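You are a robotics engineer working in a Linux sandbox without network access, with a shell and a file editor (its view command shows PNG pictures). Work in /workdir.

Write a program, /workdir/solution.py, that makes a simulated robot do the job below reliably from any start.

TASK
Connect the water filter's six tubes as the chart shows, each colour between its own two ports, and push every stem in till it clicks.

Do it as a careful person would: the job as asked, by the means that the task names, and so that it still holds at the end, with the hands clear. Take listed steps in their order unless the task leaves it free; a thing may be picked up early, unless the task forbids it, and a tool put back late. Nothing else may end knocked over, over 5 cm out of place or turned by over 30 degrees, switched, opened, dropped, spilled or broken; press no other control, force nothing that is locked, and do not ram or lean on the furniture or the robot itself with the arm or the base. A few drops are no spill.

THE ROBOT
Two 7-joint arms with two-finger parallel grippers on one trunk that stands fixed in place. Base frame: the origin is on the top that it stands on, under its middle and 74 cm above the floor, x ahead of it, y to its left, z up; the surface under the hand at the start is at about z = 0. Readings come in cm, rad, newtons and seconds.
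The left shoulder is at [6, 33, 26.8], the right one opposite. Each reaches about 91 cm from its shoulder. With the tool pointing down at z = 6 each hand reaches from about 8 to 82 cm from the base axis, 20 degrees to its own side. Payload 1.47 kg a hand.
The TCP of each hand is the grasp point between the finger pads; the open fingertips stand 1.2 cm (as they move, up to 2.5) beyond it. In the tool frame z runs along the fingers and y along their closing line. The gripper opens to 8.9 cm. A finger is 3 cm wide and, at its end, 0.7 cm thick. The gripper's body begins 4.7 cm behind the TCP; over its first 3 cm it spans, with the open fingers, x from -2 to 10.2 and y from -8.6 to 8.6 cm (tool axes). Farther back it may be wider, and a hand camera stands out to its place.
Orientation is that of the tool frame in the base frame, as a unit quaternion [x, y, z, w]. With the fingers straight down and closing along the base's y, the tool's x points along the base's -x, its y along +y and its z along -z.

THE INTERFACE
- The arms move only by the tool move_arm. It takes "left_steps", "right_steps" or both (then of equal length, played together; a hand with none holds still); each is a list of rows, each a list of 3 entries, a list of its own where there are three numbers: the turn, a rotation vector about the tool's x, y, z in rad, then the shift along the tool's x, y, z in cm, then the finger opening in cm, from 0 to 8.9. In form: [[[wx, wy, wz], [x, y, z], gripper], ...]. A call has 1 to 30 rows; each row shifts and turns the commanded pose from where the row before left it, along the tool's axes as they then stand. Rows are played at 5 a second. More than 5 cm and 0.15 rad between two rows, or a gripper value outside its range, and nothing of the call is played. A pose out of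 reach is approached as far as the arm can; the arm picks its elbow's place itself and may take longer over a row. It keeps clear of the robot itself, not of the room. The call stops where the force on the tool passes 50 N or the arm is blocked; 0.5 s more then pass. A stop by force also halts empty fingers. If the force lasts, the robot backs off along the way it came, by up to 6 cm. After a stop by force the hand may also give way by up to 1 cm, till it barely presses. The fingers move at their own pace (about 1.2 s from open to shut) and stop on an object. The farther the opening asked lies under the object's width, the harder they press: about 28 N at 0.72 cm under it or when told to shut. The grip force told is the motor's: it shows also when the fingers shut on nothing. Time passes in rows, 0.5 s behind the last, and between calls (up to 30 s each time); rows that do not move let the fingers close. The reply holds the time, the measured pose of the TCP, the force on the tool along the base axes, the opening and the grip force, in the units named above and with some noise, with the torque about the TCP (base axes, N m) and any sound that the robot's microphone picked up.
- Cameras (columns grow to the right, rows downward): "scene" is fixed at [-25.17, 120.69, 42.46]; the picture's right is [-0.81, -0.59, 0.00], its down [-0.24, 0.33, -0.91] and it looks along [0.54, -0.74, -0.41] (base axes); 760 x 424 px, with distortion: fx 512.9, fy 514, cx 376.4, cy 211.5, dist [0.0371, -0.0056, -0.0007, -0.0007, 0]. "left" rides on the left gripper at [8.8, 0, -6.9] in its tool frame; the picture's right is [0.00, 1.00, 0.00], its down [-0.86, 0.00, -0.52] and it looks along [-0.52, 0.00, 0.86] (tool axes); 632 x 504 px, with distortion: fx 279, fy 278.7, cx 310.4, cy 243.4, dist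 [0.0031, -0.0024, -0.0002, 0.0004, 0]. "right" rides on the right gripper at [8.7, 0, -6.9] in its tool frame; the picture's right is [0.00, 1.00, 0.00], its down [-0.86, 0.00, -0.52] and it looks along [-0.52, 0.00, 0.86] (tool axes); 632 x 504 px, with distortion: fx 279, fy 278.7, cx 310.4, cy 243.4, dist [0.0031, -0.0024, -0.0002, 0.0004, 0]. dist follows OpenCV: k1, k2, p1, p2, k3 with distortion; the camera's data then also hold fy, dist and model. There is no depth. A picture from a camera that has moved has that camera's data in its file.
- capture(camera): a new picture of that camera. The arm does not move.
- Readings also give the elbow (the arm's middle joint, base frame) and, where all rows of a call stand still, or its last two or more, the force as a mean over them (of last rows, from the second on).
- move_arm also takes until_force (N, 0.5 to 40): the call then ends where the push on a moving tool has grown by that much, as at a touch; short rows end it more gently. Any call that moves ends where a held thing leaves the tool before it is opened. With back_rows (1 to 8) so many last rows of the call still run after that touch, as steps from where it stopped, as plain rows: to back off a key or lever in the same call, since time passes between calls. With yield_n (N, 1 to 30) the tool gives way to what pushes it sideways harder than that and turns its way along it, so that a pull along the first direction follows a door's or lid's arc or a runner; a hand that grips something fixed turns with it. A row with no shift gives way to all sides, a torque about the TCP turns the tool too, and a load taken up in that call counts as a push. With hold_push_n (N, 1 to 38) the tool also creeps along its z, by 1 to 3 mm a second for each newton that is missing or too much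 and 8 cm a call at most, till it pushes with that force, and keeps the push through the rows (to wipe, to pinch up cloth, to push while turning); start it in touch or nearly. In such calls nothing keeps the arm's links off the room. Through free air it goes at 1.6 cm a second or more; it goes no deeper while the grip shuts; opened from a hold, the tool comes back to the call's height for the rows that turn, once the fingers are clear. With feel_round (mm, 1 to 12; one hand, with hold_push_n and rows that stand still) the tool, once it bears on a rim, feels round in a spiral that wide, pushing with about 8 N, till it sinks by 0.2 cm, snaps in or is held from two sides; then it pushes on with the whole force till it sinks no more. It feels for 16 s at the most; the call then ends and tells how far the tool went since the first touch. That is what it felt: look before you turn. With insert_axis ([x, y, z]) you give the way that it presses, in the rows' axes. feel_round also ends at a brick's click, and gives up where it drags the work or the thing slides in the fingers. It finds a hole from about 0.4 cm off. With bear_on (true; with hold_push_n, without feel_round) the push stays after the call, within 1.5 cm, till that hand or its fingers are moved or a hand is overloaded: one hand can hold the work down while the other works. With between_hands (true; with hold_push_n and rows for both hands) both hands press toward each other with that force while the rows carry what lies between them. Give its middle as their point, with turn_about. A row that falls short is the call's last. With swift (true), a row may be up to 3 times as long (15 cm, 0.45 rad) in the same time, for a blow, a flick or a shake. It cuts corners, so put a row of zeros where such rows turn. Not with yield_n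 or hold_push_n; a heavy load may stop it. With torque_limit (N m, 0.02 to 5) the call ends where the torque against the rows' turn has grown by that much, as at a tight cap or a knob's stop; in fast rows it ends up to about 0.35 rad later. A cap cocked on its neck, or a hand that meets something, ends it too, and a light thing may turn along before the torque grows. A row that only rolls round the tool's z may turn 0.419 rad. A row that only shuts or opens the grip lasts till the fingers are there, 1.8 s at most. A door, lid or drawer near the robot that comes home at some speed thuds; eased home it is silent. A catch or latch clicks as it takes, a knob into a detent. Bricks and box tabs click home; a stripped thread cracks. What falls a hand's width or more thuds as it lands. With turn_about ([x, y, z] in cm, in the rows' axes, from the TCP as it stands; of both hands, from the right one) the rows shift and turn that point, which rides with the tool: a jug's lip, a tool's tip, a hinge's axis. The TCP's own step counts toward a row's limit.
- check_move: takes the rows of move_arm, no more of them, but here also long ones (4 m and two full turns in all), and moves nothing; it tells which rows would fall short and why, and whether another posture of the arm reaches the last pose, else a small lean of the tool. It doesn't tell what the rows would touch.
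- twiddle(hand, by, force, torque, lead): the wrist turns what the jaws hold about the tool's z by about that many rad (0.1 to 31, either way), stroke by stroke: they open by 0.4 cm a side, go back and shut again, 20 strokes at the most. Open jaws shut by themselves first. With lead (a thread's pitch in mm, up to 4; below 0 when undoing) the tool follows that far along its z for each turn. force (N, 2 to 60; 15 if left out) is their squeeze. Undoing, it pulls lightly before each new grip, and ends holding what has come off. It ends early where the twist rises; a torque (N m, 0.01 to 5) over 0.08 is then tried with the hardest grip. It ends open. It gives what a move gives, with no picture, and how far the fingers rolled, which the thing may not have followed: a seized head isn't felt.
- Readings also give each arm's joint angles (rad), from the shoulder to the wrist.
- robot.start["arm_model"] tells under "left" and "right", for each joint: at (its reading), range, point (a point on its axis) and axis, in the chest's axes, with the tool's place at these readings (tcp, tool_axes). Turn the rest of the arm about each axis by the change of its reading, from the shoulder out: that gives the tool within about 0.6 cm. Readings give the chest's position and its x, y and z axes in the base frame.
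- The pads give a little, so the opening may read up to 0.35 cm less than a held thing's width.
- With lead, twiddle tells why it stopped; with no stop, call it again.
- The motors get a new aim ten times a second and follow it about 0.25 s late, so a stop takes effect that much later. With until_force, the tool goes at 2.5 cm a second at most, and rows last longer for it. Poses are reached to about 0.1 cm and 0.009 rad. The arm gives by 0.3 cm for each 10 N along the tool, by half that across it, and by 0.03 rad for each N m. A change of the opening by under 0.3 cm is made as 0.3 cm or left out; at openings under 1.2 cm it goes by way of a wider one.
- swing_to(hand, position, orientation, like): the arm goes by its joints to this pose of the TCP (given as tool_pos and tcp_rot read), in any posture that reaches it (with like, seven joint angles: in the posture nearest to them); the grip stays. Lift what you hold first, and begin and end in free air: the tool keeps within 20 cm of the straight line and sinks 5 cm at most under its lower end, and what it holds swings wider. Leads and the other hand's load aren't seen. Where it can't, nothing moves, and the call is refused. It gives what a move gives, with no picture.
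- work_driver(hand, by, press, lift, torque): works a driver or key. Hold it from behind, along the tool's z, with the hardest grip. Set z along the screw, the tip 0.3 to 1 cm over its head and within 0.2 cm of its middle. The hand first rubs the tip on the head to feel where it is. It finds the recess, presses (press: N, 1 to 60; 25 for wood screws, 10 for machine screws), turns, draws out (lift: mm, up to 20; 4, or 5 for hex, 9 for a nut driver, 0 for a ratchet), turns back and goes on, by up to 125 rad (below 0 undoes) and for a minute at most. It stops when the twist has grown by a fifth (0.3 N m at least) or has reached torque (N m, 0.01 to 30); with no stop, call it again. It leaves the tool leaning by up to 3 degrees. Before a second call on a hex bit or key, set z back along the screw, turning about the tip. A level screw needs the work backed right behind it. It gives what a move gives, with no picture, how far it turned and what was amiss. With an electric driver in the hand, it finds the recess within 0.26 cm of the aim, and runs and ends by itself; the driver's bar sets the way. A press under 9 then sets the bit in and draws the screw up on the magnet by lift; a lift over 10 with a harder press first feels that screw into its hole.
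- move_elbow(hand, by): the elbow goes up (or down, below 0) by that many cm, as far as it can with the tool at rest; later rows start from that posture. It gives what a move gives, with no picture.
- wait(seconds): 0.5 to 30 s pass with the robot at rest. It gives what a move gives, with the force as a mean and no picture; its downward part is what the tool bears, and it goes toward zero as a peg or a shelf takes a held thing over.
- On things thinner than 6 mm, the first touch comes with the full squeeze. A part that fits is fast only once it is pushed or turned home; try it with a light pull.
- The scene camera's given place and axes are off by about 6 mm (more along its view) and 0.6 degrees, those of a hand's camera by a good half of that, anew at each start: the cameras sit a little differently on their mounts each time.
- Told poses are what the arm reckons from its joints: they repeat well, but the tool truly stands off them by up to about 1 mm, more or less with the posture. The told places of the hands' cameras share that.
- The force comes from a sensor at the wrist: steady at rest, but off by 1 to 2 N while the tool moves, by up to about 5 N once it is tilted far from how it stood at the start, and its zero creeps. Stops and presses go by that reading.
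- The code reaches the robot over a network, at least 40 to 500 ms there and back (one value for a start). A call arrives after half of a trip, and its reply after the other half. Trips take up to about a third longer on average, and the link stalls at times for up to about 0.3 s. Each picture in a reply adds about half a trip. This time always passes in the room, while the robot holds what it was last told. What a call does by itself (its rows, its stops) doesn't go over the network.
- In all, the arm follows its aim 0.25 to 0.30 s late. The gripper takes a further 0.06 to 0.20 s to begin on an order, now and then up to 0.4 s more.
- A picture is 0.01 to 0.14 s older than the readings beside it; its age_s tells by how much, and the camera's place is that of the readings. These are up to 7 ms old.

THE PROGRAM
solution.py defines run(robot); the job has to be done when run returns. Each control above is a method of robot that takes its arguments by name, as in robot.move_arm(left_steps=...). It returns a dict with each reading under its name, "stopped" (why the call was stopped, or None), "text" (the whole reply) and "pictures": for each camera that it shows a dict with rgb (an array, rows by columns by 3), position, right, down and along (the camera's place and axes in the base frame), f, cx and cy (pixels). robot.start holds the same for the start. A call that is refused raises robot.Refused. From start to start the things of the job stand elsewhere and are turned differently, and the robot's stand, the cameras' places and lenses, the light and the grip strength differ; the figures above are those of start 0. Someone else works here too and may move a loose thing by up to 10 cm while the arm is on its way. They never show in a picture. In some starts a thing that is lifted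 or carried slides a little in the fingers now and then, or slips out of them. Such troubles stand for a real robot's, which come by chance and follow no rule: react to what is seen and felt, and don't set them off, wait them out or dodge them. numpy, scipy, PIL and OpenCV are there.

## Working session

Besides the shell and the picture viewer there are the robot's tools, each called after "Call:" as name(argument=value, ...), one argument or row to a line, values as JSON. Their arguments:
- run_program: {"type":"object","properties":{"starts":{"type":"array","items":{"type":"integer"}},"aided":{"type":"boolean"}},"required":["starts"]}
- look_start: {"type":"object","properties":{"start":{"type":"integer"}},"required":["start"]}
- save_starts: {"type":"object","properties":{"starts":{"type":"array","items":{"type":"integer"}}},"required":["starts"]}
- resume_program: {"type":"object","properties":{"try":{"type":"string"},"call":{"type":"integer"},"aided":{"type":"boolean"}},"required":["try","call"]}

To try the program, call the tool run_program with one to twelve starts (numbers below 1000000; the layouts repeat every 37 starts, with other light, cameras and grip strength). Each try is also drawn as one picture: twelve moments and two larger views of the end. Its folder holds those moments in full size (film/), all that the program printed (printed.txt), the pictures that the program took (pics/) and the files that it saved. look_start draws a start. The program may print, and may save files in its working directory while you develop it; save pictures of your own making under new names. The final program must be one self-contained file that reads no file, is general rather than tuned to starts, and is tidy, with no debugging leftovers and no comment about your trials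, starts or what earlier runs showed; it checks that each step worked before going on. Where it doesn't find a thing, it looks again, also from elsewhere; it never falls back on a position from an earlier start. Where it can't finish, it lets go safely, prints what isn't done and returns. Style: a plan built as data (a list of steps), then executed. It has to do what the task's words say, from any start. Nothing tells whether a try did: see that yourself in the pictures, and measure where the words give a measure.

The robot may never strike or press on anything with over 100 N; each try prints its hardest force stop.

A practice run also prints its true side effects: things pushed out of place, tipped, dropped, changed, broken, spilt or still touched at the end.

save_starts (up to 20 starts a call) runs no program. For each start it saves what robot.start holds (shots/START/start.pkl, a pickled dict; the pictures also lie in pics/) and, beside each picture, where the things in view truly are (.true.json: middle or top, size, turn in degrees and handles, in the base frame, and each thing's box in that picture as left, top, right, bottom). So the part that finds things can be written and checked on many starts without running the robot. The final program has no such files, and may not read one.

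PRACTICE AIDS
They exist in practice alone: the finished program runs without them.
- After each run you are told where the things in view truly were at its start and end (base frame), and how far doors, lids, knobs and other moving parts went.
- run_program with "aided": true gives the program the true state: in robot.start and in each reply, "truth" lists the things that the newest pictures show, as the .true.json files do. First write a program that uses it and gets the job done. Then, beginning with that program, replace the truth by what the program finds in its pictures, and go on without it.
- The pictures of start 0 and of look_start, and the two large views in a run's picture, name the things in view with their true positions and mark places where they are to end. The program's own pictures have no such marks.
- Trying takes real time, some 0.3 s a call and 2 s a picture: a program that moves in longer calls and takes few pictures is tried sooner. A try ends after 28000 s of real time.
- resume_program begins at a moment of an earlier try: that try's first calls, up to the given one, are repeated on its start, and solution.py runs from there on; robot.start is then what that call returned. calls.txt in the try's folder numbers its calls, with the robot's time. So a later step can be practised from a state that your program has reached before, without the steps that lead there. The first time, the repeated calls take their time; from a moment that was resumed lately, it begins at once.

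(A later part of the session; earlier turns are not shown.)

```bash
cd /workdir; cat src/j_grasp.py
```

```text
# ---------------------------------------------------------------- choosing grasps and ways

SHUT, LOOSE, AJAR, WIDE = 1.4, 2.0, 2.6, 4.4  # the fingers' gap on a plug, to leave one, pass over one and see one
SHUT_ON_TUBE = 0.51                           # and their gap on a bare tube
HOVER = 1.5                                   # the tip's height over a port before it is aimed
STAND_OFF = 6                                 # from how far the hand takes its last look at a plug

# A way to take a plug and move it: the plug's poses from where it is on, with the postures for them.
Way = namedtuple("Way", "price hold plugs postures")


def hold_pose(lean, depth, jut):
    """A plug's pose in the tool frame, with its x toward the hand.

    The plug leans from the fingers' line toward the camera, its axis lies depth inside their
    outermost corner, and its sleeve juts out past their foremost one.
    """
    along = np.array([np.sin(lean), 0, np.cos(lean)])
    side = np.sign(lean) * np.array([np.cos(lean), 0, -np.sin(lean)])
    corners = np.array([[-FINGER_HALF, 0, FINGERTIP], [FINGER_HALF, 0, FINGERTIP]])
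    tip = along * ((corners @ along).max() + jut + STEM) + side * ((corners @ side).min() + depth)
    return frame(tip, along, side)


# Holds with their prices: for a plug that lies on the table, for one in the air, and just to move one.
# The last ones are for a point of a tube in the air.
LOW_HOLDS = [(hold_pose(np.radians(lean), 0.6, jut), price + extra)
             for lean, price in ((27, 0), (34, 0.6)) for jut, extra in ((-0.2, 0), (0.15, 1.0))]
AIR_HOLDS = [(hold_pose(np.radians(lean), depth, jut), price + 1.5 * (jut - 0.2))
             for lean, depth, price in ((32, 1.7, 0), (45, 1.6, 0), (60, 1.5, 0.3), (-50, 1.6, 0.3), (-62, 1.5, 0), (-75, 1.5, 0))
             for jut in (0.2, 0.7)] + [(hold, price + 1.5) for hold, price in LOW_HOLDS[2:]]
MOVING_HOLDS = [(hold_pose(np.radians(side * lean), depth, jut), price)
                for lean, depth, jut, price in ((90, 0.55, -0.1, 0), (65, 0.6, -1.2, 0.3), (115, 0.6, 1.0, 0.3), (90, 0.2, -0.1, 2))
                for side in (1, -1)]
TUBE_HOLDS = [hold_pose(np.radians(lean), 1.3, -FINGER_HALF - STEM) for lean in (90, -90, 60, -60, 120, -120)]


def about_axis(plug, angles):
    """The plug's frame, turned about its own axis by each of the angles."""
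    return plug @ pose(turns(UP, angles), np.zeros(3))


def over_port(port, sides, height):
    """Poses of a plug that points down at a port, with the hand on these sides of it."""
    return frame(port + UP * height, -UP, heading(sides))


def way_down(port, sides, aside):
    """Poses of a plug from high up to its seat; it starts tilted, so that its tube hangs away from the hand."""
    tilted = over_port(port + aside, sides, 27) @ pose(rotation([0, np.radians(40), 0]), np.zeros(3))
    return np.stack([tilted, over_port(port + 0.7 * aside, sides, 19), over_port(port + 0.3 * aside, sides, 9),
                     over_port(port, sides, HOVER), over_port(port, sides, -STEM)], 1)


def backed_off(plugs, distance):
    """The plugs' frames, moved toward the side on which the hand is."""
    return shifted(plugs, distance * plugs[..., :3, 0])


def bend_over(starts, goals, outlet, length, lifts, circling, steps=14):
    """Paths for the free plug of a tube that leaves the outlet upward, and the twist that each ends with.

    The tube keeps close to an even arc, whose bend is a level vector as long as the arc's angle. The bend
    goes straight over to the goal's or circles round to it, and the plug rises on the way by the lift.
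    """
    t = np.linspace(0, 1, steps + 1)[:, None]

    def blend(pairs):
        return pairs[:, :1] * (1 - t) + pairs[:, 1:] * t

    def tipped(bends):
        return rotation(np.cross(UP, bends))

    def even_chord(bends):
        return length * np.sinc(norm(bends) / (2 * np.pi))[..., None] * UP

    ends = np.stack([starts, goals], 1)
    chords, along = rear(ends) - outlet, ends[..., :3, 2]
    bearing = np.unwrap(np.arctan2(chords[..., 1], chords[..., 0]))[..., None]
    angle = np.arctan2((along * heading(bearing[..., 0])).sum(-1), along[..., 2])[..., None]
    angle = (angle + np.pi / 2) % (2 * np.pi) - np.pi / 2
    bend = angle * heading(bearing[..., 0])
    bends = np.where(circling[:, None, None], blend(angle) * heading(blend(bearing)[..., 0]), blend(bend))
    rest = np.swapaxes(tipped(bend), -1, -2) @ ends[..., :3, :3]
    twist = spin_between(rest[:, 0], rest[:, 1])
    R = tipped(bends) @ rotation(twist[:, None] * t) @ rest[:, :1]
    uneven = np.einsum("...ji,...j", tipped(bend / 2), chords) - even_chord(bend)
    chord = np.einsum("...ij,...j", tipped(bends / 2), even_chord(bends) + blend(uneven))
    reach = np.minimum(norm(chord), np.maximum(norm(chords[:, :1]), length - 1.5))[..., None]
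    chord = reach * unit(chord + lifts[:, None, None] * np.sin(np.pi * t) ** 0.6 * UP)
    return pose(R, outlet + chord + PLUG * R[..., 2]), norm(twist)


def tangle(outlet, plugs, hold, length):
    """How deep the hand reaches into the course of the tube whose plug it holds at these poses."""
    line = arch(outlet, rear(plugs), plugs[..., :3, 2], length, np.linspace(0.2, 0.9, 9))
    line = place(hold @ np.linalg.inv(plugs), line)
    depth = np.zeros(line.shape[:-1])
    for ball in hand_balls(SHUT):
        depth = np.maximum(depth, ball[3] + TUBE_RADIUS - norm(line - ball[:3]))
    return depth.max(-1)


def tightness(spare, wanted):
    """A price for having less room than wanted."""
    return np.where(spare < 0.03, np.inf, 4 * np.maximum(1 - spare / wanted, 0) ** 2)


def cheapest(ways):
    """The best of these ways, each given with an extra price, or None."""
    return min((way._replace(price=way.price + extra) for way, extra in ways if way), key=lambda way: way.price, default=None)


SKY = np.concatenate([np.cos(rise) * heading(np.linspace(0, 2 * np.pi, n, endpoint=False)) + np.sin(rise) * UP
                      for rise, n in zip(np.radians([90, 76, 62, 47, 32, 16, 0]), (1, 8, 12, 16, 18, 20, 20))])


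class Chooser:
    """Picks where to look from, how to take a plug and how to bring it to its place."""

    def __init__(self, planner):
        self.planner, self.room = planner, planner.room
        self.failed = []

    def again(self, tools):
        """A price for poses of the hand like those that have failed."""
        return sum((4 * (np.linalg.norm(tools[:, :3, 3] - other[:3, 3], axis=1) < 2)
                    * (np.linalg.norm(tools[:, :3, :3] - other[:3, :3], axis=(1, 2)) < 0.5) for other in self.failed), 0)

    def grasp_prices(self, plugs, hold, colour):
        """Prices for taking the plug from the x side of each of these frames."""
        tools = np.stack([backed_off(plugs, d) for d in (0, 1.5, 4, STAND_OFF)], 1) @ np.linalg.inv(hold)
        spare = np.minimum(self.planner.hand_room(tools[:, :3], AJAR).min(1), self.planner.hand_room(tools[:, 3], WIDE))
        balls = hand_balls(AJAR)
        middles, others = place(tools, balls[:, :3]), self.room.others(colour)
        fingers = self.room.brushing(middles[..., :FINGER_BALLS, :], balls[:FINGER_BALLS, 3], others)
        body = self.room.brushing(middles[..., FINGER_BALLS:, :], balls[FINGER_BALLS:, 3], self.room.tubes.values())
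        return tightness(spare, 0.1) + 8 * fingers.max(1) ** 2 + 1.5 * body.max(1) + self.again(tools[:, 0])

    def seat_prices(self, port, sides, hold, colour, toward):
        """Prices for pushing the plug home with the hand on these sides, its tube bending toward a direction."""
        plugs = np.stack([over_port(self.room.ports[port], sides, h) for h in (-STEM, HOVER)], 1)
        tools = np.concatenate([plugs, backed_off(plugs[:, 1:], 2.5)], 1) @ np.linalg.inv(hold)
        spare = np.minimum(self.planner.hand_room(tools[:, :2], SHUT).min(1), self.planner.hand_room(tools, LOOSE).min(1))
        brushing = self.planner.hand_brushing(tools, AJAR, self.room.others(colour)).max(1)
        facing = heading(sides) @ unit(toward)
        price = tightness(spare, 0.4) + 1.2 * brushing + self.again(tools[:, 0])
        return price + 0.5 * (1 + facing) + 6 * np.maximum(facing, 0) ** 2

    def pick_up(self, colour, plugs, hold, near):
        """The best way to take one of these loose plugs in this hold, or None."""
        rolls = np.radians([0, -7, 7, -14, 14, -30, 30])
        frames = np.concatenate([about_axis(frame(p[:3, 3], p[:3, 2], UP + 1e-3), rolls) for p in plugs])
        prices = self.grasp_prices(frames, hold, colour) + 8 * (1 - np.cos(np.tile(rolls, len(plugs))))
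        paths = np.stack([backed_off(frames, STAND_OFF), frames, shifted(frames, UP * 12)], 1)
        for price, k, postures in self.planner.ranked(paths @ np.linalg.inv(hold), prices, near, lead=1):
            return Way(price, hold, paths[k], postures)

    def bring_in(self, colour, port, toward, hold, near):
        """The best way down to a port for the plug of a loose tube, or None."""
        sides, point = np.radians(np.arange(0, 360, 15)), self.room.ports[port]
        outward = unit((point - self.planner.kinematics.points[0]) * [1, 1, 0])
        paths = np.concatenate([way_down(point, sides, aside * outward) for aside in (0, 12, -10)])
        tools = paths @ np.linalg.inv(hold)
        prices = (self.seat_prices(port, sides, hold, colour, toward) + np.array([[0], [0.3], [0.6]])).ravel()
        prices += tightness(self.planner.hand_room(tools[:, :3], SHUT).min(1), 2)
        prices += 0.5 * self.planner.hand_brushing(tools[:, :3], SHUT, self.room.others(colour)).max(1)
        for price, k, postures in self.planner.ranked(tools, prices, near, lead=4, batch=12):
            return Way(price, hold, paths[k], postures)

    def first_end(self, colour, plugs, port, toward, near):
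        """The best ways to pick a loose tube up and to bring it in to its port, or None."""
        found = []
        for hold, price in LOW_HOLDS:
            taking = self.pick_up(colour, plugs, hold, near)
            bringing = taking and self.bring_in(colour, port, toward, hold, near)
            if bringing:
                found.append((taking._replace(price=taking.price + price), bringing))
        return min(found, key=lambda ways: ways[0].price + ways[1].price, default=None)

    def any_grasp(self, colour, plugs, near):
        """The best way to take a loose tube by a plug just to move it, or None."""
        return cheapest((self.pick_up(colour, plugs, hold, near), price) for hold, price in MOVING_HOLDS)

    def tube_grasp(self, colour, near):
        """The best way to take a loose tube between its plugs, or None. The tube is reckoned as if it were straight."""
        line, found = self.room.tubes[colour], []
        for k in range(14, len(line) - 14, 4):
            along, from_tip = unit(line[k - 3] - line[k + 3]), 0.5 * k
            point = line[k] + UP * max(0, 0.6 - self.room.distance(line[k, None])[0])
            for lean in (np.pi / 2, -np.pi / 2):
                hold = hold_pose(lean, 0.4, from_tip - FINGER_HALF - STEM)
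                way = self.pick_up(colour, [frame(point + from_tip * along, along, UP)], hold, near)
                found.append((way, 3 + 0.03 * abs(k - len(line) / 2)))
        return cheapest(found)

    def lay_down(self, colour, hold, now, near):
        """The best way to lay the held tube down beside the board, or None."""
        length = LENGTHS[colour] + 2 * PLUG
        spots = [(x + way * length / 2, side * y, way) for x in (-8, -2, 4) for side in (-1, 1)
                 for y in (32, 34.5, 37) for way in (-1, 1)]
        plugs = self.room.board @ np.array([frame([x, y, 1], [way, 0, 0], UP) for x, y, way in spots])
        lines = plugs[:, None, :3, 3] - plugs[:, None, :3, 2] * np.linspace(0, length, 30)[:, None]
        prices = self.grasp_prices(plugs, LOW_HOLDS[0][0], colour) + self.grasp_prices(plugs, hold, colour)
        prices += self.room.brushing(lines, 2.0, self.room.others(colour))
        prices += 0.05 * np.linalg.norm(plugs[:, :3, 3] - now[:3, 3], axis=1) + angle_between(plugs[:, :3, 2], now[:3, 2])
        paths = np.stack([shifted(plugs, height * UP - 0.45 * height * plugs[:, :3, 2]) for height in (26, 16, 7, 0)], 1)
        for price, k, postures in self.planner.ranked(paths @ np.linalg.inv(hold), prices, near, lead=3, batch=12):
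            return Way(price, hold, paths[k], postures)

    def second_end(self, colour, plug, port, first_port, near):
        """The best way to take the free plug and bend it over to its port, or None."""
        angles = np.radians(np.arange(0, 360, 15))
        frames = about_axis(frame(plug[:3, 3], plug[:3, 2], UP + 1e-3), angles)
        outlet, goals = self.room.outlet(first_port), over_port(self.room.ports[port], angles, HOVER)
        toward = self.room.ports[first_port] - self.room.ports[port]
        options = []
        for number, (hold, price) in enumerate(AIR_HOLDS):
            taking = self.reachable(frames @ np.linalg.inv(hold), self.grasp_prices(frames, hold, colour), near)
            seating = taking and self.reachable(goals @ np.linalg.inv(hold),
                                                self.seat_prices(port, angles, hold, colour, toward), near)
            options += [(price + a + b + 0.04 * lift, number, i, j, lift, circling)
                        for i, a in taking for j, b in seating for lift in (2, 7, 14) for circling in (0, 1)]
        if not options:
            return None
        options = np.array(sorted(options)[:6000])
        prices, (numbers, i, j) = options[:, 0], options[:, 1:4].T.astype(int)
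        paths, twist = bend_over(frames[i], goals[j], outlet, LENGTHS[colour], options[:, 4], options[:, 5] > 0)
        sweep = norm(spin_between(paths[:, :-1], paths[:, 1:])).sum(1)
        prices = prices + 0.3 * twist ** 2 + 0.3 * sweep
        some = np.argsort(prices)[:900]
        paths, prices, numbers = paths[some], prices[some], numbers[some]
        holds = np.array([hold for hold, _ in AIR_HOLDS])[numbers, None]
        tangled = tangle(outlet, paths[:, 2::2], holds, LENGTHS[colour])
        prices += 0.6 * tangled.max(1) ** 2
        paths = np.concatenate([backed_off(paths[:, :1], STAND_OFF), paths, shifted(paths[:, -1:], -UP * (HOVER + STEM))], 1)
        tools = paths @ np.linalg.inv(holds)
        between, others = tools[:, 2:-2], self.room.others(colour)
        body = paths[:, 2:-2, None, :3, 3] - paths[:, 2:-2, None, :3, 2] * np.array([0.3, 2.3, 4])[:, None]
        prices = prices + tightness(self.planner.hand_room(between, SHUT).min(1), 1.5)
        prices += tightness(self.room.distance(body).min((1, 2)) - 0.4, 1.0)
        prices += 0.6 * self.planner.hand_brushing(between, SHUT, others).max(1)
        prices += 4 * self.room.brushing(body, 0.7, others).max(1)
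        for price, k, postures in self.planner.ranked(tools, prices, near, lead=len(tools[0]) - 1):
            note("    twist", twist[some][k], "sweep", sweep[some][k], "lift", options[some][k, 4:], "tangle", tangled[k])
            return Way(price, AIR_HOLDS[numbers[k]][0], paths[k], postures)

    def swing_round(self, colour, port, toward, near):
        """The best way to take a tube that hangs from a port and lift it over the others toward a direction, or None."""
        line, outlet, others = self.room.tubes[colour], self.room.outlet(port), self.room.others(colour)
        now = unit((line[-1] - outlet) * [1, 1, 0])
        angle = np.copysign(np.clip(angle_between(now, toward), 0.4, 1.2), np.cross(now, toward)[2])
        angles = angle * np.array([0, 0, 0, 0, 1 / 3, 2 / 3, 1, 1, 1, 1])
        tilts = 0.9 * np.array([0, 1 / 3, 2 / 3, 1, 1, 1, 1, 2 / 3, 1 / 3, 0])
        R, half = (turns(UP, angles) @ turns(np.cross(now, UP), share * tilts) for share in (1, 0.5))
        frames = np.concatenate([about_axis(frame(line[k], line[k + 3] - line[k - 3], UP + 1e-3), np.linspace(-1.2, 1.2, 7))
                                 for k in range(12, len(line) - 14, 3)])
        points = frames[:, :3, 3]
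        paths = pose(R @ frames[:, None, :3, :3] @ turns(UP, -angles), outlet + np.einsum("kij,nj->nki", half, points - outlet))
        paths = np.concatenate([backed_off(paths[:, :1], STAND_OFF), paths], 1)
        alone = np.where(self.room.brushing(points[:, None], 1.5, others) > 0, np.inf, 0.2 * norm(points - line[-1]))
        found = []
        for hold in TUBE_HOLDS:
            tools = paths @ np.linalg.inv(hold)
            prices = alone + self.grasp_prices(frames, hold, colour)
            prices += tightness(self.planner.hand_room(tools[:, 2:], LOOSE).min(1), 2)
            prices += self.planner.hand_brushing(tools[:, 2:], LOOSE, others).max(1)
            found += [(Way(price, hold, paths[k], postures), 0)
                      for price, k, postures in islice(self.planner.ranked(tools, prices, near, lead=1), 1)]
        return cheapest(found)

    def reachable(self, tools, prices, near):
        """Numbers and prices of the tool poses that the arm can take up."""
        some = np.flatnonzero(prices < prices.min() + 8)
        if len(some) == 0:
            return []
        strain = self.planner.postures(tools[some, None], near)[1]
        return [(k, prices[k] + 0.3 * s) for k, s in zip(some, strain) if np.isfinite(s)]

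    def viewpoints(self, arm, points, distance, wanted, earlier):
        """Poses and postures that show the points, best first: from about one of the wanted directions,
        and from another than the earlier eyes."""
        target = (points.min(0) + points.max(0)) / 2
        ways = np.r_[wanted, SKY]
        prices = 6 * angle_between(ways[:, None], wanted).min(1) ** 2
        for eye in earlier:
            prices += 15 * np.maximum(0.6 - angle_between(ways, eye - target), 0)
        some = np.argsort(prices)[:40]
        eyes, prices = target + distance * np.r_[ways[some], 1.2 * ways[some]], np.r_[prices[some], prices[some] + 0.8]
        sights = points[:, None] + (eyes[:, None, None] - points[:, None]) * np.linspace(0.1, 0.9, 9)[:, None]
        prices += 8 * np.mean(self.room.distance(sights).min(2) < 0.2, 1)
        first, second = across(unit(target - eyes))
        roll = np.radians(np.arange(0, 360, 30))[:, None, None]
        tools = arm.viewpoint(eyes, target, np.cos(roll) * first + np.sin(roll) * second).reshape(-1, 4, 4)
        pixels, _ = arm.view.project(place(arm.view.tool @ np.linalg.inv(tools), points))
        prices = np.tile(prices, len(roll)) + 20 * np.mean(~arm.view.shows(pixels, margin=12), 1)
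        prices += 0.6 * norm(spin_between(arm.pose, tools))
        some = np.argsort(prices)[:400]
        tools, prices, sights = tools[some], prices[some], sights[some % len(eyes)]
        prices += tightness(self.planner.hand_room(tools, arm.opening) - 1.5, 2)
        prices += 6 * self.planner.hand_brushing(tools, arm.opening + 3, self.room.tubes.values())
        found = [(price + 20 * self.planner.arm_hides(postures[0], sights[k]), k, postures[0]) for price, k, postures
                 in islice(self.planner.ranked(tools[:, None], prices, arm.joints, batch=24), 24)]
        return [(tools[k], q) for _, k, q in sorted(found, key=lambda entry: entry[:2])]
```

```bash
cd /workdir; cat src/h_room.py; for s in 36 14; do echo == $s; grep -n -B3 -A2 STOPPED runs/025_start$s/notes.txt | cut -c1-260 | head -50; done
```

```text
# ---------------------------------------------------------------- what stands in the arm's way

# Boxes in the board's frame to keep out of: the parts and the chart of the work place next to this one.
WALL = 36
NEXT_BENCH = [((-13.5, -110, 0), (0, -45.8, 4.8)), ((-6, -110, 0), (12, -46.1, 9)), ((15, -110, 0), (45, -50.5, 29))]


def to_cylinder(radial, axial):
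    return np.hypot(np.maximum(radial, 0), np.maximum(axial, 0)) + np.minimum(np.maximum(radial, axial), 0)


def arch(outlet, ends, ways, length, shares):
    """Points of tubes of this length that leave the outlet upward and come to these ends along these directions."""
    t, ends, ways = shares[:, None], ends[..., None, :], ways[..., None, :]
    pull = 0.686 * (length - 0.6 * norm(ends - outlet))[..., None]
    return ((1 - t) ** 3 * outlet + 3 * (1 - t) ** 2 * t * (outlet + pull * UP)
            + 3 * (1 - t) * t ** 2 * (ends - pull * ways) + t ** 3 * ends)


def reach_of(outlet, length, bend):
    """Points all over the room in which a tube may be that leaves the outlet upward and bends by up to this angle."""
    bends = np.linspace(0.05, bend, 7)[:, None, None, None]
    along = np.linspace(0.1, 1, 10)[:, None, None] * bends
    ways = heading(np.radians(np.arange(0, 360, 20)))
    return outlet + (length + PLUG) / bends * (np.sin(along) * UP + (1 - np.cos(along)) * ways)


class Room:
    """The firm things round the board, and the tubes, which give way."""

    def __init__(self, board, chart):
        self.board, self.chart = board, chart
        self.ports = dict(zip(PORTS, port_points(board)))
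        self.filled = set()
        self.tubes = {}

    def outlet(self, port):
        """Where the tube leaves a plug that sits in this port."""
        return self.ports[port] + UP * (PLUG - STEM)

    def distance(self, points):
        """How far the points are from anything firm."""
        local = place(np.linalg.inv(self.board), points)
        x, y, z = np.moveaxis(local, -1, 0)
        found = [z, WALL - x, to_box(local, (-BOARD_HALF[0], -BOARD_HALF[1], -1), (*BOARD_HALF, BOARD_TOP))]
        for middle, radius in CARTRIDGES:
            found.append(to_cylinder(np.hypot(y - middle, z - BOARD_TOP - 0.1 - radius) - radius, np.abs(x) - CARTRIDGE_HALF))
        for name, (px, py) in PORTS.items():
            top = PORT_TOP + (PLUG - STEM) * (name in self.filled)
            found.append(to_cylinder(np.hypot(x - px, y - py) - POST_RADIUS, z - top))
        half = CHART_WIDTH / 2 + 0.5
        found.append(to_box(place(np.linalg.inv(self.chart), points), (-20, -half, -25), (CHART_HEIGHT + 0.5, half, 0.5)))
        found += [to_box(local, low, high) for low, high in NEXT_BENCH]
        found += [to_segment(points, 0 * UP, 70 * UP) - 3, to_box(points, (-12, -5, 0), (6, 5, 14))]  # the robot's trunk
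        return np.min(found, 0)

    def settled(self, plug):
        """The plug's frame, level and lying on the table or the board where it is seen to be nearly so."""
        middle, way = plug[:3, 3] - 3 * plug[:3, 2], plug[:3, 2]
        for floor in (0, BOARD_TOP):
            lying = middle * [1, 1, 0] + UP * (floor + SLEEVE_RADIUS)
            if abs(way[2]) < 0.12 and middle[2] < lying[2] + 0.3 and 0.6 < self.distance(lying[None])[0] < 0.75:
                way = unit(way * [1, 1, 0])
                return frame(lying + 3 * way, way, plug[:3, 0])
        return shifted(plug, UP * max(0, SLEEVE_RADIUS + 1.3 * abs(way[2]) - middle[2]))

    def brushing(self, middles, radii, tubes):
        """How deep balls reach into the given tubes, summed over the tubes."""
        total = np.zeros(middles.shape[:-2])
        for line in tubes:
            gap = cKDTree(line).query(middles, distance_upper_bound=10)[0] - radii - TUBE_RADIUS
            total += np.clip(0.8 - gap.min(-1), 0, None)
        return total

    def others(self, colour):
        return [line for name, line in self.tubes.items() if name != colour]


class Planner:
    """Judges poses and paths of the hand, and finds postures for them."""

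    def __init__(self, kinematics, room):
        self.kinematics, self.room = kinematics, room

    def hand_room(self, poses, width):
        """What the hand has to spare at each pose; the fingers may come closer to things than its body."""
        balls = hand_balls(width)
        gaps = self.room.distance(place(poses, balls[:, :3])) - balls[:, 3]
        return np.minimum(gaps[..., :FINGER_BALLS].min(-1), gaps[..., FINGER_BALLS:].min(-1) - 0.5)

    def hand_brushing(self, poses, width, tubes):
        balls = hand_balls(width)
        return self.room.brushing(place(poses, balls[:, :3]), balls[:, 3], tubes)

    def arm_room(self, q):
        """What the arm has to spare in each posture, from the room and from itself."""
        T, points, axes = self.kinematics.forward(q)
        middles, radii = arm_balls(points, axes)
        spare = (self.room.distance(middles) - radii).min(-1)
        hand = hand_balls(3.0)[FINGER_BALLS - 2:]
        middles = np.concatenate([place(T, hand[:, :3]), middles[:, :2]], 1)
        radii = np.r_[hand[:, 3], radii[:2]]
        shoulder, pivot, elbow = points[:, None, 0], axes[:, None, 1], points[:, None, 2]
        for a, b, radius in ((shoulder * [1, 1, 0], shoulder, 7.5), (shoulder - 7 * pivot, shoulder + 7 * pivot, 7),
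                             (shoulder, elbow, 7)):
            spare = np.minimum(spare, (to_segment(middles, a, b) - radius - radii).min(-1))
        return spare

    def arm_hides(self, q, sights):
        """The share of the lines of sight, each given as points along it, that pass through the arm."""
        shoulder, _, elbow, _, wrist = self.kinematics.forward(q[None])[1][0, :5]
        links = ((shoulder * [1, 1, 0], shoulder), (shoulder, elbow), (elbow, wrist))
        return np.mean(np.min([to_segment(sights, a, b).min(-1) for a, b in links], 0) < 7)

    def strain(self, q):
        """A price for postures near the joints' stops, near things or with a straight wrist or elbow."""
        slack, spare = self.kinematics.slack(q), self.arm_room(q)
        price = (6 * np.maximum(0.6 - slack, 0) ** 2 + 0.05 * np.maximum(4 - spare, 0) ** 2
                 + 6 * np.maximum(0.4 - np.abs(q[:, 5]), 0) + 3 * np.maximum(0.8 - q[:, 3], 0) + (q[:, 5] < 0))
        return np.where((slack < 0.2) | (spare < 0.5), np.inf, price)

    def postures(self, paths, near, lead=0):
        """For each path of poses: the best postures along it and their price.

        They are sought at the pose numbered lead, and followed from there to both ends.
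        """
        seeds = self.kinematics.seeds(paths[:, lead])
        seeds = np.concatenate([seeds, np.tile(near, (len(paths), 1, 1))], 1)
        owner = np.repeat(np.arange(len(paths)), seeds.shape[1])
        q, reached = self.kinematics.solve(paths[owner, lead], seeds.reshape(-1, 7))
        price = np.where(reached, self.strain(q), np.inf)
        track = np.repeat(q[:, None], paths.shape[1], 1)
        steps = [(k, k - 1) for k in range(lead + 1, paths.shape[1])] + [(k, k + 1) for k in range(lead - 1, -1, -1)]
        for k, before in steps:
            live = np.flatnonzero(np.isfinite(price))
            if len(live) == 0:
                break
            q, reached = self.kinematics.solve(paths[owner[live], k], track[live, before], rounds=8, ease=0.15)
            smooth = np.abs(q - track[live, before]).max(1) < 0.9
            price[live] = np.where(reached & smooth, np.maximum(price[live], self.strain(q)), np.inf)
            track[live, k] = q
        price = (price + 0.06 * np.abs(track[:, 0] - near).sum(1)).reshape(len(paths), -1)
        best = price.argmin(1) + np.arange(len(paths)) * seeds.shape[1]
        return track[best], price.min(1)

    def ranked(self, paths, prices, near, lead=0, batch=40):
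        """Yields (price, number, postures) of the paths that the arm can follow, roughly cheapest first."""
        order = [k for k in np.argsort(prices) if np.isfinite(prices[k])]
        found = []
        while order or found:
            if order and (not found or prices[order[0]] < found[0][0] - 0.5):
                some, order = order[:batch], order[batch:]
                tracks, strains = self.postures(paths[some], near, lead)
                found += [(prices[k] + s, k, t) for k, s, t in zip(some, strains, tracks) if np.isfinite(s)]
                found.sort(key=lambda entry: entry[:2])
            else:
                yield found.pop(0)

    def swing_price(self, a, b, width, tubes, lowest):
        """A price for going straight from posture a to b by the joints."""
        q = np.linspace(a, b, int(np.abs(b - a).max() / 0.07) + 2)
        poses = self.kinematics.forward(q)[0]
        for spare, wanted in ((self.hand_room(poses, width), 3), (self.arm_room(q), 2), (poses[:, 2, 3] - lowest, 0)):
            if spare.min() < min(wanted, *(end - 0.2 * abs(end) - 0.1 for end in spare[[0, -1]])):
                return np.inf
        brushing = self.hand_brushing(poses, width + 2, tubes)
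        return np.abs(b - a).max() + 10 * max(0, brushing.max() - max(brushing[0], brushing[-1]))

    def route(self, a, b, width, tubes, lowest=0.0):
        """Postures to pass through from a to b, b last, or None."""
        direct = self.swing_price(a, b, width, tubes, lowest)
        if direct < np.abs(b - a).max() + 0.5:
            return [b]
        ends = []
        for q in (a, b):
            here = self.kinematics.forward(q[None])[0][0]
            moves = [UP * 8, UP * 16, UP * 26, UP * 8 - 8 * here[:3, 2], UP * 20 - 5 * here[:3, 2],
                     UP * 15 + [8, 8, 0]]
            lifted, reached = self.kinematics.solve(shifted(here, np.array(moves)), np.tile(q, (len(moves), 1)), 20)
            ends.append([q] + list(lifted[reached]))
        away = [self.swing_price(a, q, width, tubes, lowest) for q in ends[0]]
        back = [self.swing_price(q, b, width, tubes, lowest) for q in ends[1]]
        best = (direct, [b])
        for p, first in zip(ends[0], away):
            for q, last in zip(ends[1], back):
                high = (p + q) / 2
                high[1:4] = -0.5, 0, 1.6
                for middle in ([], [high]):
                    stops = [p, *middle, q]
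                    if first + last + np.abs(np.diff(stops, axis=0)).max(1).sum() < best[0]:
                        price = first + last + sum(self.swing_price(u, v, width, tubes, lowest)
                                                   for u, v in zip(stops, stops[1:]))
                        if price < best[0]:
                            best = (price, [s for s in stops if s is not a and s is not b] + [b])
        return best[1] if np.isfinite(best[0]) else None


== 36
279-  CAUGHT [ 1.8  1.2 -6.7] stopped in row 7 (left hand): the force on the tool changed by as much as was asked; the commanded pose now lies on the row's line, as far along as the tool got
280-TROUBLE 553 the free plug could not be taken where it hung
281-== plug_in black drain membrane waste at call 554 clock 963.60 real 2336.68
282:STOPPED 556 swing_to stopped (left hand): the force on the tool passed its limit at 57 N (the readings are from after the stop); the commanded pose is now the measured one
283:STOPPED 557 swing_to stopped (left hand): the force on the tool passed its limit at 58 N (the readings are from after the stop); the commanded pose is now the measured one
284:STOPPED 558 swing_to stopped (left hand): the force on the tool passed its limit at 57 N (the readings are from after the stop); the commanded pose is now the measured one
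285-  free black <[32.26 41.98 36.47] z az-148 pol16 x az91> 0.27 [0.06 0.44] 0 25.87
286-  free black <[24.97 38.67  1.73] z az178 pol145 x az85> 0.26 [0.36 0.48 0.45] 1 50.57
== 14
28-  width 1.40
29-  TRUE in hand tip [-0.02  0.05  0.08] ang [-0.05  0.3 ] w 1.40
30-    [take 77-96]
31:STOPPED 51 move_arm stopped in row 5 (left hand): the held thing left the tool; the commanded pose is now the measured one
32-TROUBLE 51 the tube is not in the fingers as it should be
33-== plug_in white polisher out faucet at call 53 clock 101.10 real 195.31
--
117-  more 1.67 [-0.89  0.59 18.37]
118-    [insert 336-371]
119-== plug_in blue polisher in membrane pure at call 207 clock 370.60 real 904.43
120:STOPPED 209 swing_to stopped (left hand): the force on the tool passed its limit at 50 N (the readings are from after the stop); the commanded pose is now the measured one
121-  free blue <[25.3  22.28 11.3 ] z az-126 pol112 x az144> 0.39 [0.42 0.58] 1 52.14
122-  free blue <[25.42 22.27 11.06] z az-124 pol115 x az145> 0.42 [0.41 0.55 0.71] 2 27.65
```

```bash
cd /workdir; sed -n 100,125p runs/025_start14/notes.txt | cut -c1-260; python3 - <<'E'
import pickle, numpy as np
np.set_printoptions(precision=2, suppress=True, linewidth=200)
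for run,rng in (('025_start14',range(204,213)),('025_start36',range(548,561))):
    log=pickle.load(open(f'runs/{run}/log.pkl','rb'))
    for n,name,k,r,p in log:
        if n in rng:
            print(n,name,np.array(r['left_tool_pos']),np.array(r['left_joint angles']),np.array(r['left_wrist_force']),r['left_width'],np.array(r['left_elbow']), k.get('position'), (r.get('stopped') or '')[:40])
E
ls runs/025_start14 | head -30
```

```text
  last look <[21.32 19.21  0.84] z az176 pol87 x az-2> 0.76 0.74 [0.65 0.68] moved [ 0.14 -0.01  0.04]
  width 1.40
  TRUE in hand tip [ 0.01  0.04 -0.01] ang [-0.1   0.21] w 1.40
    [take 310-324]
  held -0.05   TRUE in hand tip [ 0.03  0.01 -0.  ] ang [-1.03 -0.09] w 1.40
  probe [-0.08 -0.16  0.  ] -> [-0.13 -0.09 -0.55] [-1.8 -0.2  0.3]
  push 0.58 [-2.1  -0.21  3.58]  1.40
  push 0.73 [-1.84 -0.23  4.17]  1.40
  push 0.95 [-0.64  0.93  4.19]  1.40
  push 1.04 [-0.49  0.8   5.93]  1.40
  push 1.11 [-1.37  0.48  8.86]  1.40
  push 1.18 [-0.87  1.15 11.51]  1.40
  push 1.27 [-1.72  1.05 15.04]  1.40
HEARD 201 snap
  push 1.54 [-0.98  1.34 12.3 ] snap 1.40
  more 1.65 [ 0.94  1.27 12.31]
  more 1.66 [ 0.22  1.04 15.28]
  more 1.67 [-0.89  0.59 18.37]
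    [insert 336-371]
== plug_in blue polisher in membrane pure at call 207 clock 370.60 real 904.43
STOPPED 209 swing_to stopped (left hand): the force on the tool passed its limit at 50 N (the readings are from after the stop); the commanded pose is now the measured one
  free blue <[25.3  22.28 11.3 ] z az-126 pol112 x az144> 0.39 [0.42 0.58] 1 52.14
  free blue <[25.42 22.27 11.06] z az-124 pol115 x az145> 0.42 [0.41 0.55 0.71] 2 27.65
    [find_free 371-388]
swing 4.17 <[-0.   0.   1.2] z az180 pol90 x az-180> <[35.73 36.8  16.02] z az-120 pol78 x az60> <[33.36 40.27 16.02] z az-156 pol78 x az98> [ 0.63 -0.58 -0.81  2.58 -0.27  1.13  1.11] [-0.03 -0.39 -0.65  2.6   0.37  1.2  -0.31]
  width 0.56
204 move_arm [40.8  43.88  8.9 ] [-0.31  0.27 -0.19  2.15  0.36  1.28  0.33] [-1.5  0.  17.5] 1.4 [17.8  37.81 53.69] None 
205 move_arm [40.8  43.87  8.9 ] [-0.31  0.27 -0.19  2.15  0.36  1.28  0.34] [-0.5 -0.4  8.6] 1.4 [17.8  37.81 53.69] None 
206 move_arm [40.8  43.87  8.9 ] [-0.31  0.27 -0.19  2.15  0.36  1.28  0.34] [-0.8 -0.4 -0.5] 1.96 [17.8  37.81 53.69] None 
207 move_arm [43.53 48.93 14.48] [-0.36  0.31 -0.22  1.9   0.32  1.48  0.34] [-1.  -0.4 -0.7] 1.96 [18.6  38.91 53.1 ] None 
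208 move_arm [43.52 48.93 14.49] [-0.36  0.31 -0.22  1.9   0.32  1.48  0.34] [-1.  -0.5 -0.8] 0.0 [18.6  38.91 53.1 ] None 
209 swing_to [56.37 52.63 23.5 ] [-0.36  0.01 -0.14  2.16  0.78  0.7  -0.65] [-1.2  1.8  0.7] 0.0 [10.92 35.61 56.  ] [20.49613270922766, 39.02345363654675, 49.214372494200006] stopped (left hand): the force on the to
210 swing_to [35.31 50.11 54.69] [-0.5  -0.19 -0.17  1.3   0.22  2.05  1.53] [-0.1  0.6 -0.1] 0.0 [ 5.09 33.51 56.6 ] [35.35713616588161, 50.063437053040545, 54.6856423631456] 
211 wait [35.32 50.11 54.66] [-0.5  -0.2  -0.17  1.3   0.22  2.05  1.53] [-0.4  0.5  0. ] 0.0 [ 4.98 33.53 56.59] None 
calls.txt
film
film.png
log.pkl
notes.txt
pics
printed.txt
solution.py
state107.pkl
state167.pkl
state207.pkl
state227.pkl
state26.pkl
state298.pkl
state3.pkl
state341.pkl
state360.pkl
state415.pkl
state53.pklTraceback (most recent call last):
  File "<stdin>", line 7, in <module>
KeyError: 'left_tool_pos'
```

```bash
cd /workdir; python3 - <<'E'
import pickle, numpy as np
np.set_printoptions(precision=2, suppress=True, linewidth=200)
for run,rng in (('025_start14',range(208,211)),('025_start36',range(548,561))):
    log=pickle.load(open(f'runs/{run}/log.pkl','rb'))
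    for n,name,k,r,p in log:
        if n in rng and 'left_tool_pos' in r:
            print(n,name,np.array(r['left_tool_pos']),np.array(r['left_joint angles']),np.array(r['left_wrist_force']),r['left_width'], np.array(k.get('position',0.)),np.array(k.get('like',0.)), (r.get('stopped') or '')[:40], r['clock'])
            if r.get('stopped') and name=='swing_to': print(r['text'][:900])
E
cat src/b_kin.py
```

```text
208 move_arm [43.52 48.93 14.49] [-0.36  0.31 -0.22  1.9   0.32  1.48  0.34] [-1.  -0.5 -0.8] 0.0 0.0 0.0  372.0
209 swing_to [56.37 52.63 23.5 ] [-0.36  0.01 -0.14  2.16  0.78  0.7  -0.65] [-1.2  1.8  0.7] 0.0 [20.5  39.02 49.21] [-0.39 -1.44 -0.08  2.35  0.08  1.52  0.15] stopped (left hand): the force on the to 374.9
clock: 374.9
left_tool_pos: [56.37, 52.63, 23.5]
left_tcp_rot: [0.934, 0.187, 0.255, 0.168]
left_wrist_force: [-1.2, 1.8, 0.7]
left_moment: [-0.16, -0.13, -0.17]
left_width: 0.0
left_grip_force: 0.0
left_joint angles: [-0.358, 0.01, -0.145, 2.164, 0.777, 0.702, -0.649]
left_elbow: [10.92, 35.61, 56.0]
right_tool_pos: [30.03, -31.96, 44.96]
right_tcp_rot: [0.0, 1.0, 0.0, 0.0]
right_wrist_force: [0.1, 0.6, -0.7]
right_moment: [-0.09, 0.01, 0.0]
right_width: 8.88
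right_grip_force: 0.1
right_joint angles: [0.757, -0.764, -0.34, 1.963, -0.246, 1.902, -2.714]
right_elbow: [-4.9, -45.8, 51.4]
chest position: [-0.0, -0.01, 26.79]
chest axes: [[1.0, 0.0, 0.0], [0.0, 1.0, 0.0], [0.0, 0.0, 1.0]]
stops so far: 1, the hardest at 50 N
stopped (left hand): the force on the tool passed its limit at 50 N (the readings are from after the stop); the commanded pose is now the measured one
210 swing_to [35.31 50.11 54.69] [-0.5  -0.19 -0.17  1.3   0.22  2.05  1.53] [-0.1  0.6 -0.1] 0.0 [35.36 50.06 54.69] [-0.55 -0.19 -0.13  1.3   0.23  2.05  1.52]  378.3
548 move_arm [31.63 40.09 15.1 ] [-0.8   0.36  0.    2.19  0.55  1.83 -1.15] [-0.5  0.7 -2.3] 0.56 0.0 0.0 stopped in row 13 (left hand): the force 954.8
549 move_arm [31.63 40.1  15.16] [-0.8   0.36  0.    2.19  0.55  1.83 -1.15] [-0.2  1.  -2.5] 1.96 0.0 0.0  956.1
550 move_arm [31.28 41.3  16.8 ] [-0.81  0.33 -0.01  2.17  0.53  1.88 -1.14] [ 1.8  1.2 -6.7] 1.96 0.0 0.0 stopped in row 7 (left hand): the force  958.0
551 move_arm [31.35 41.95 16.93] [-0.82  0.35 -0.02  2.14  0.52  1.9  -1.13] [-1.6 -0.9 -7.3] 1.96 0.0 0.0 stopped in row 4 (left hand): the force  959.5
552 move_arm [31.07 42.79 17.07] [-0.83  0.35 -0.03  2.13  0.5   1.91 -1.14] [ -1.3  -2.9 -10.4] 1.93 0.0 0.0 stopped in row 5 (left hand): the force  961.0
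553 move_arm [31.08 42.64 17.1 ] [-0.83  0.35 -0.03  2.13  0.51  1.9  -1.14] [ -0.8  -2.3 -10.2] 1.93 0.0 0.0 stopped in row 3 (left hand): the force  962.1
554 move_arm [31.06 42.93 17.26] [-0.82  0.35 -0.03  2.12  0.5   1.92 -1.13] [ -1.3  -3.9 -13.8] 1.93 0.0 0.0 stopped in row 3 (left hand): the force  963.6
555 move_arm [31.11 42.86 17.26] [-0.83  0.35 -0.03  2.12  0.51  1.92 -1.14] [-2.1 -3.8 -6.9] 1.76 0.0 0.0  965.1
556 swing_to [30.75 43.76 17.45] [-0.83  0.28 -0.04  2.15  0.49  1.86 -1.15] [ -0.4  -7.7 -19.1] 1.76 [21.72 56.81 48.64] [-0.97 -0.51 -0.41  1.89  0.56  1.89 -1.71] stopped (left hand): the force on the to 966.6
clock: 966.6
left_tool_pos: [30.75, 43.76, 17.45]
left_tcp_rot: [0.818, -0.046, -0.088, 0.567]
left_wrist_force: [-0.4, -7.7, -19.1]
left_moment: [0.54, 0.16, 0.02]
left_width: 1.76
left_grip_force: 22.9
left_joint angles: [-0.831, 0.278, -0.042, 2.152, 0.487, 1.861, -1.154]
left_elbow: [14.69, 42.79, 53.61]
right_tool_pos: [30.04, -31.91, 45.07]
right_tcp_rot: [0.0, 1.0, 0.0, 0.0]
right_wrist_force: [-0.6, 0.2, -0.4]
right_moment: [-0.03, -0.11, 0.01]
right_width: 8.87
right_grip_force: 0.1
right_joint angles: [0.621, -0.733, -0.281, 1.965, -0.197, 1.883, -2.793]
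right_elbow: [-6.11, -43.4, 51.91]
chest position: [0.0, 0.03, 26.82]
chest axes: [[1.0, 0.0, -0.0002], [0.0, 1.0, -0.0003], [0.0002, 0.0003, 1.0]]
stops so far: 1, the hardest at 57 N
stopped (left hand): the force on the tool passed its limit at 57 N (the readings are from after the stop); the commanded pose is now the measur
557 swing_to [30.9  44.94 18.15] [-0.83  0.24 -0.05  2.14  0.47  1.85 -1.16] [-0.8 -0.1  1. ] 1.76 [27.7  59.79 50.77] [-0.95 -0.17 -0.32  1.51  0.57  2.05 -1.51] stopped (left hand): the force on the to 967.7
clock: 967.7
left_tool_pos: [30.9, 44.94, 18.15]
left_tcp_rot: [0.834, -0.053, -0.077, 0.543]
left_wrist_force: [-0.8, -0.1, 1.0]
left_moment: [0.08, -0.06, 0.13]
left_width: 1.76
left_grip_force: 23.1
left_joint angles: [-0.831, 0.243, -0.049, 2.136, 0.468, 1.85, -1.159]
left_elbow: [14.01, 42.22, 54.0]
right_tool_pos: [30.04, -31.92, 45.07]
right_tcp_rot: [0.0, 1.0, 0.0, 0.0]
right_wrist_force: [-0.6, 0.1, -0.5]
right_moment: [-0.02, -0.1, 0.01]
right_width: 8.87
right_grip_force: 0.0
right_joint angles: [0.621, -0.733, -0.281, 1.965, -0.197, 1.883, -2.793]
right_elbow: [-6.11, -43.4, 51.91]
chest position: [-0.01, 0.03, 26.82]
chest axes: [[1.0, 0.0001, 0.0], [-0.0001, 1.0, 0.0], [0.0, 0.0, 1.0]]
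stops so far: 2, the hardest at 58 N
stopped (left hand): the force on the tool passed its limit at 58 N (the readings are from after the stop); the commanded pose is now the measured one
558 swing_to [33.07 52.35 25.18] [-0.89  0.13 -0.1   1.96  0.48  1.88 -1.24] [-0.8  1.5  2. ] 0.0 [26.71 61.94 49.04] [-1.01 -0.09 -0.35  1.5   0.63  2.11 -1.62] stopped (left hand): the force on the to 968.9
clock: 968.9
left_tool_pos: [33.07, 52.35, 25.18]
left_tcp_rot: [0.888, -0.084, 0.037, 0.45]
left_wrist_force: [-0.8, 1.5, 2.0]
left_moment: [0.05, -0.07, 0.16]
left_width: 0.0
left_grip_force: 2.8
left_joint angles: [-0.89, 0.126, -0.099, 1.96, 0.482, 1.878, -1.237]
left_elbow: [11.19, 40.19, 55.2]
right_tool_pos: [30.03, -31.94, 45.06]
right_tcp_rot: [0.0, 1.0, 0.0, 0.0]
right_wrist_force: [-0.6, -0.1, -0.5]
right_moment: [0.01, -0.09, 0.01]
right_width: 8.87
right_grip_force: 0.1
right_joint angles: [0.621, -0.735, -0.281, 1.965, -0.197, 1.885, -2.794]
right_elbow: [-6.11, -43.4, 51.91]
chest position: [-0.02, 0.02, 26.82]
chest axes: [[1.0, 0.0002, 0.0001], [-0.0002, 1.0, 0.0001], [-0.0001, -0.0001, 1.0]]
stops so far: 3, the hardest at 58 N
stopped (left hand): the force on the tool passed its limit at 57 N (the readings are from after the stop); the commanded pose is now the measur
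559 swing_to [33.67 61.76 51.75] [-1.    0.18 -0.17  1.03  0.58  2.26 -1.34] [0.  0.1 1.2] 0.0 [33.64 61.75 51.7 ] [-1.11  0.17 -0.03  1.04  0.56  2.24 -1.33]  970.8
560 wait [33.68 61.73 51.72] [-1.    0.18 -0.17  1.03  0.58  2.26 -1.34] [0.  0.1 0.9] 0.0 0.0 0.0  971.9
# ---------------------------------------------------------------- the arm's build

def turns(axis, angles):
    """Rotation matrices about one axis by many angles."""
    k = np.array([[0, -axis[2], axis[1]], [axis[2], 0, -axis[0]], [-axis[1], axis[0], 0]])
    a = np.asarray(angles)[..., None, None]
    return np.eye(3) + np.sin(a) * k + (1 - np.cos(a)) * (k @ k)


class Kinematics:
    """The left arm's joints and links, for many postures at once."""

    def __init__(self, start):
        model = start["arm_model"]["left"]
        axes, origin = np.array(start["chest axes"]).T, np.array(start["chest position"])
        self.at = np.array(model["at"])
        self.low, self.high = np.array(model["range"]).T
        self.points = np.array(model["point"]) @ axes.T + origin
        self.axes = np.array([unit(a) for a in model["axis"]]) @ axes.T
        self.tool = pose(Rot.from_matrix(axes @ np.array(model["tool_axes"]).T).as_matrix(),
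                         axes @ np.array(model["tcp"]) + origin)

    def forward(self, q):
        """Tool poses, joint points and joint axes of the postures q."""
        n = len(q)
        R, t = np.tile(np.eye(3), (n, 1, 1)), np.zeros((n, 3))
        points, axes = np.empty((n, 7, 3)), np.empty((n, 7, 3))
        for i in range(7):
            points[:, i], axes[:, i] = R @ self.points[i] + t, R @ self.axes[i]
            R = R @ turns(self.axes[i], q[:, i] - self.at[i])
            t = points[:, i] - R @ self.points[i]
        T = np.tile(np.eye(4), (n, 1, 1))
        T[:, :3, :3], T[:, :3, 3] = R, t
        return T @ self.tool, points, axes

    def solve(self, goals, q, rounds=40, ease=0.3):
        """Postures for the goal poses, starting from q, and which of them reach."""
        q = np.array(q, float)
        for k in range(rounds + 1):
            T, points, axes = self.forward(q)
            miss = np.c_[(goals[:, :3, 3] - T[:, :3, 3]) / 30, spin_between(T, goals)]
            if k == rounds:
                return q, np.linalg.norm(miss, axis=1) < 0.006
            J = np.concatenate([np.cross(axes, T[:, None, :3, 3] - points) / 30, axes], 2)
            push = np.maximum(self.low + 0.6 - q, 0) - np.maximum(q - self.high + 0.6, 0)
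            push[:, [1, 2]] -= 0.15 * q[:, [1, 2]]
            push *= ease * (k < rounds - 2)
            rest = miss - np.einsum("nij,ni->nj", J, push)
            gram = J.transpose(0, 2, 1) @ J + 0.001 * np.eye(6)
            step = push + (J @ np.linalg.solve(gram, rest[..., None]))[..., 0]
            step /= np.maximum(1, np.abs(step).max(1, keepdims=True) / 0.5)
            q = np.clip(q + step, self.low + 0.08, self.high - 0.08)

    def seeds(self, goals):
        """Elbow-up first guesses for each goal, one for each way to hold the wrist."""
        wrist = goals[:, :3, 3] - 25 * goals[:, :3, 2] - self.points[0]
        heading = -np.arctan2(wrist[:, 1], wrist[:, 0])
        ways = [(j5, j6, j7) for j5, j6 in ((0, 1.4), (1.6, 1.2), (-1.6, 1.2), (0, -0.6)) for j7 in (-2, 0, 2)]
        q = np.tile([[0, -0.2, 0, 2.1, *w] for w in ways], (len(goals), 1, 1))
        q[:, :, 0] = np.clip(heading, -2.6, 2.6)[:, None]
        return q

    def slack(self, q):
        """How far the nearest joint is from its stop."""
        return np.minimum(q - self.low, self.high - q).min(-1)


FINGERTIP, FINGER_HALF, FINGER_BALLS = 2.5, 1.5, 28


def hand_balls(width):
    """Balls (x, y, z, radius) that fill the hand, in the tool frame, those of the fingers first."""
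    w = width / 2
    tip = FINGERTIP - 1.3 * (width / 8.9) ** 3
    balls = []
    for side in (-1, 1):
        balls += [(x, side * (w + 0.35), tip - 0.3, 0.36) for x in (-1.2, -0.4, 0.4, 1.2)]
        balls += [(x, side * (w + 0.35), tip - 0.85, 0.36) for x in (-1.15, 1.15)]
        balls += [(x, side * (w + 0.65), tip - z, 0.68) for x in (-0.85, 0.85) for z in (1.6, 2.6, 3.8, 5.2)]
    for side in (-1, 1):
        balls += [(0, side * (w + 2.4), tip - 5.9, 1.0), (0, side * (0.75 * w + 4.7), tip - 7.4, 1.1)]
        balls += [(x, side * y, -5.8, 1.2) for x in (-1.5, 1.5) for y in (1.4, 4.1)]
        balls += [(0, side * 2.6, -7.8, 3.0), (0, side * 1.9, -10.5, 3.5), (0, side * 1.2, -13.2, 4.0)]
        balls += [(-4.7, side * 0.8, z, 1.4) for z in (-9.4, -11.3)]
    balls += [(9.4, 0, -8.5, 2.2), (7, 0, -10.4, 0.9), (5, 0, -11.8, 0.9)]
    balls += [(0, 0, -17.3, 4.4), (0, 0, -21, 4.7), (0, 0, -25, 5.2), (0, 0, -29.5, 5.6)]
    return np.array(balls)


def arm_balls(points, axes):
    """Middles and radii of balls along the wrist and the forearm of each posture."""
    elbow, wrist, pivot = points[:, 3], points[:, 5], axes[:, 5]
    middles = [wrist - 4 * pivot, wrist + 4 * pivot] + [wrist + t * (elbow - wrist) for t in (0.25, 0.5, 0.75, 1)]
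    return np.stack(middles, 1), np.array([6, 6, 8, 7.5, 7.5, 8])
```

```bash
cd /workdir; cat > t52.py <<'E'
import pickle, numpy as np, glob
np.set_printoptions(precision=2, suppress=True, linewidth=220)
rows=[];stops=[]
for f in sorted(glob.glob('runs/0[12]*_start*/log.pkl')):
    log=pickle.load(open(f,'rb')); prev=None
    for n,name,k,r,p in log:
        if 'left_joint angles' not in r: continue
        q=np.array(r['left_joint angles'])
        if name=='swing_to' and k.get('hand')=='left' and prev is not None and 'like' in k:
            like=np.array(k['like'])
            if r.get('stopped'): stops.append((f[5:17],n,prev,like,q,r['stopped'][20:70],np.array(r['left_tool_pos'])))
            else: rows.append((f[5:17],n,prev,like,q))
        prev=q
d=np.array([np.abs(r[3]-r[4]).max() for r in rows]); print(len(rows), np.percentile(d,[50,90,99,99.9,100]))
for i in np.argsort(-d)[:14]: print(rows[i][0],rows[i][1],rows[i][3],rows[i][4],round(d[i],2))
L=np.array([r[3] for r in rows]); print('like min',L.min(0),'max',L.max(0))
print('j2<-1:',(L[:,1]<-1).sum(),'j2<-1.2',(L[:,1]<-1.2).sum(),'j2<-1.35',(L[:,1]<-1.35).sum())
for i in np.argsort(L[:,1])[:8]: print('  ',rows[i][0],rows[i][1],rows[i][3],rows[i][4])
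print('stops')
for s in stops:
    if 'held thing' in s[5]: continue
    a,b,q=s[2:5]; t=np.clip((q-a)@(b-a)/max((b-a)@(b-a),1e-9),0,1)
    print(s[0],s[1],'off line %.2f t %.2f'%(np.abs(a+t*(b-a)-q).max(),t),s[5],s[6])
E
python3 t52.py; python3 -c "
import pickle;s=pickle.load(open('/workdir/shots/0/start.pkl','rb'));print(s['arm_model']['left']['range'])"
```

```text
[[-3.05433, 3.05433], [-2.02458, 2.05949], [-3.05433, 3.05433], [-0.05236, 3.15905], [-3.05433, 3.05433], [-1.65806, 3.10669], [-3.05433, 3.05433]]Traceback (most recent call last):
  File "/workdir/t52.py", line 6, in <module>
    for n,name,k,r,p in log:
        ^^^^^^^^^^^^
ValueError: not enough values to unpack (expected 5, got 3)
```

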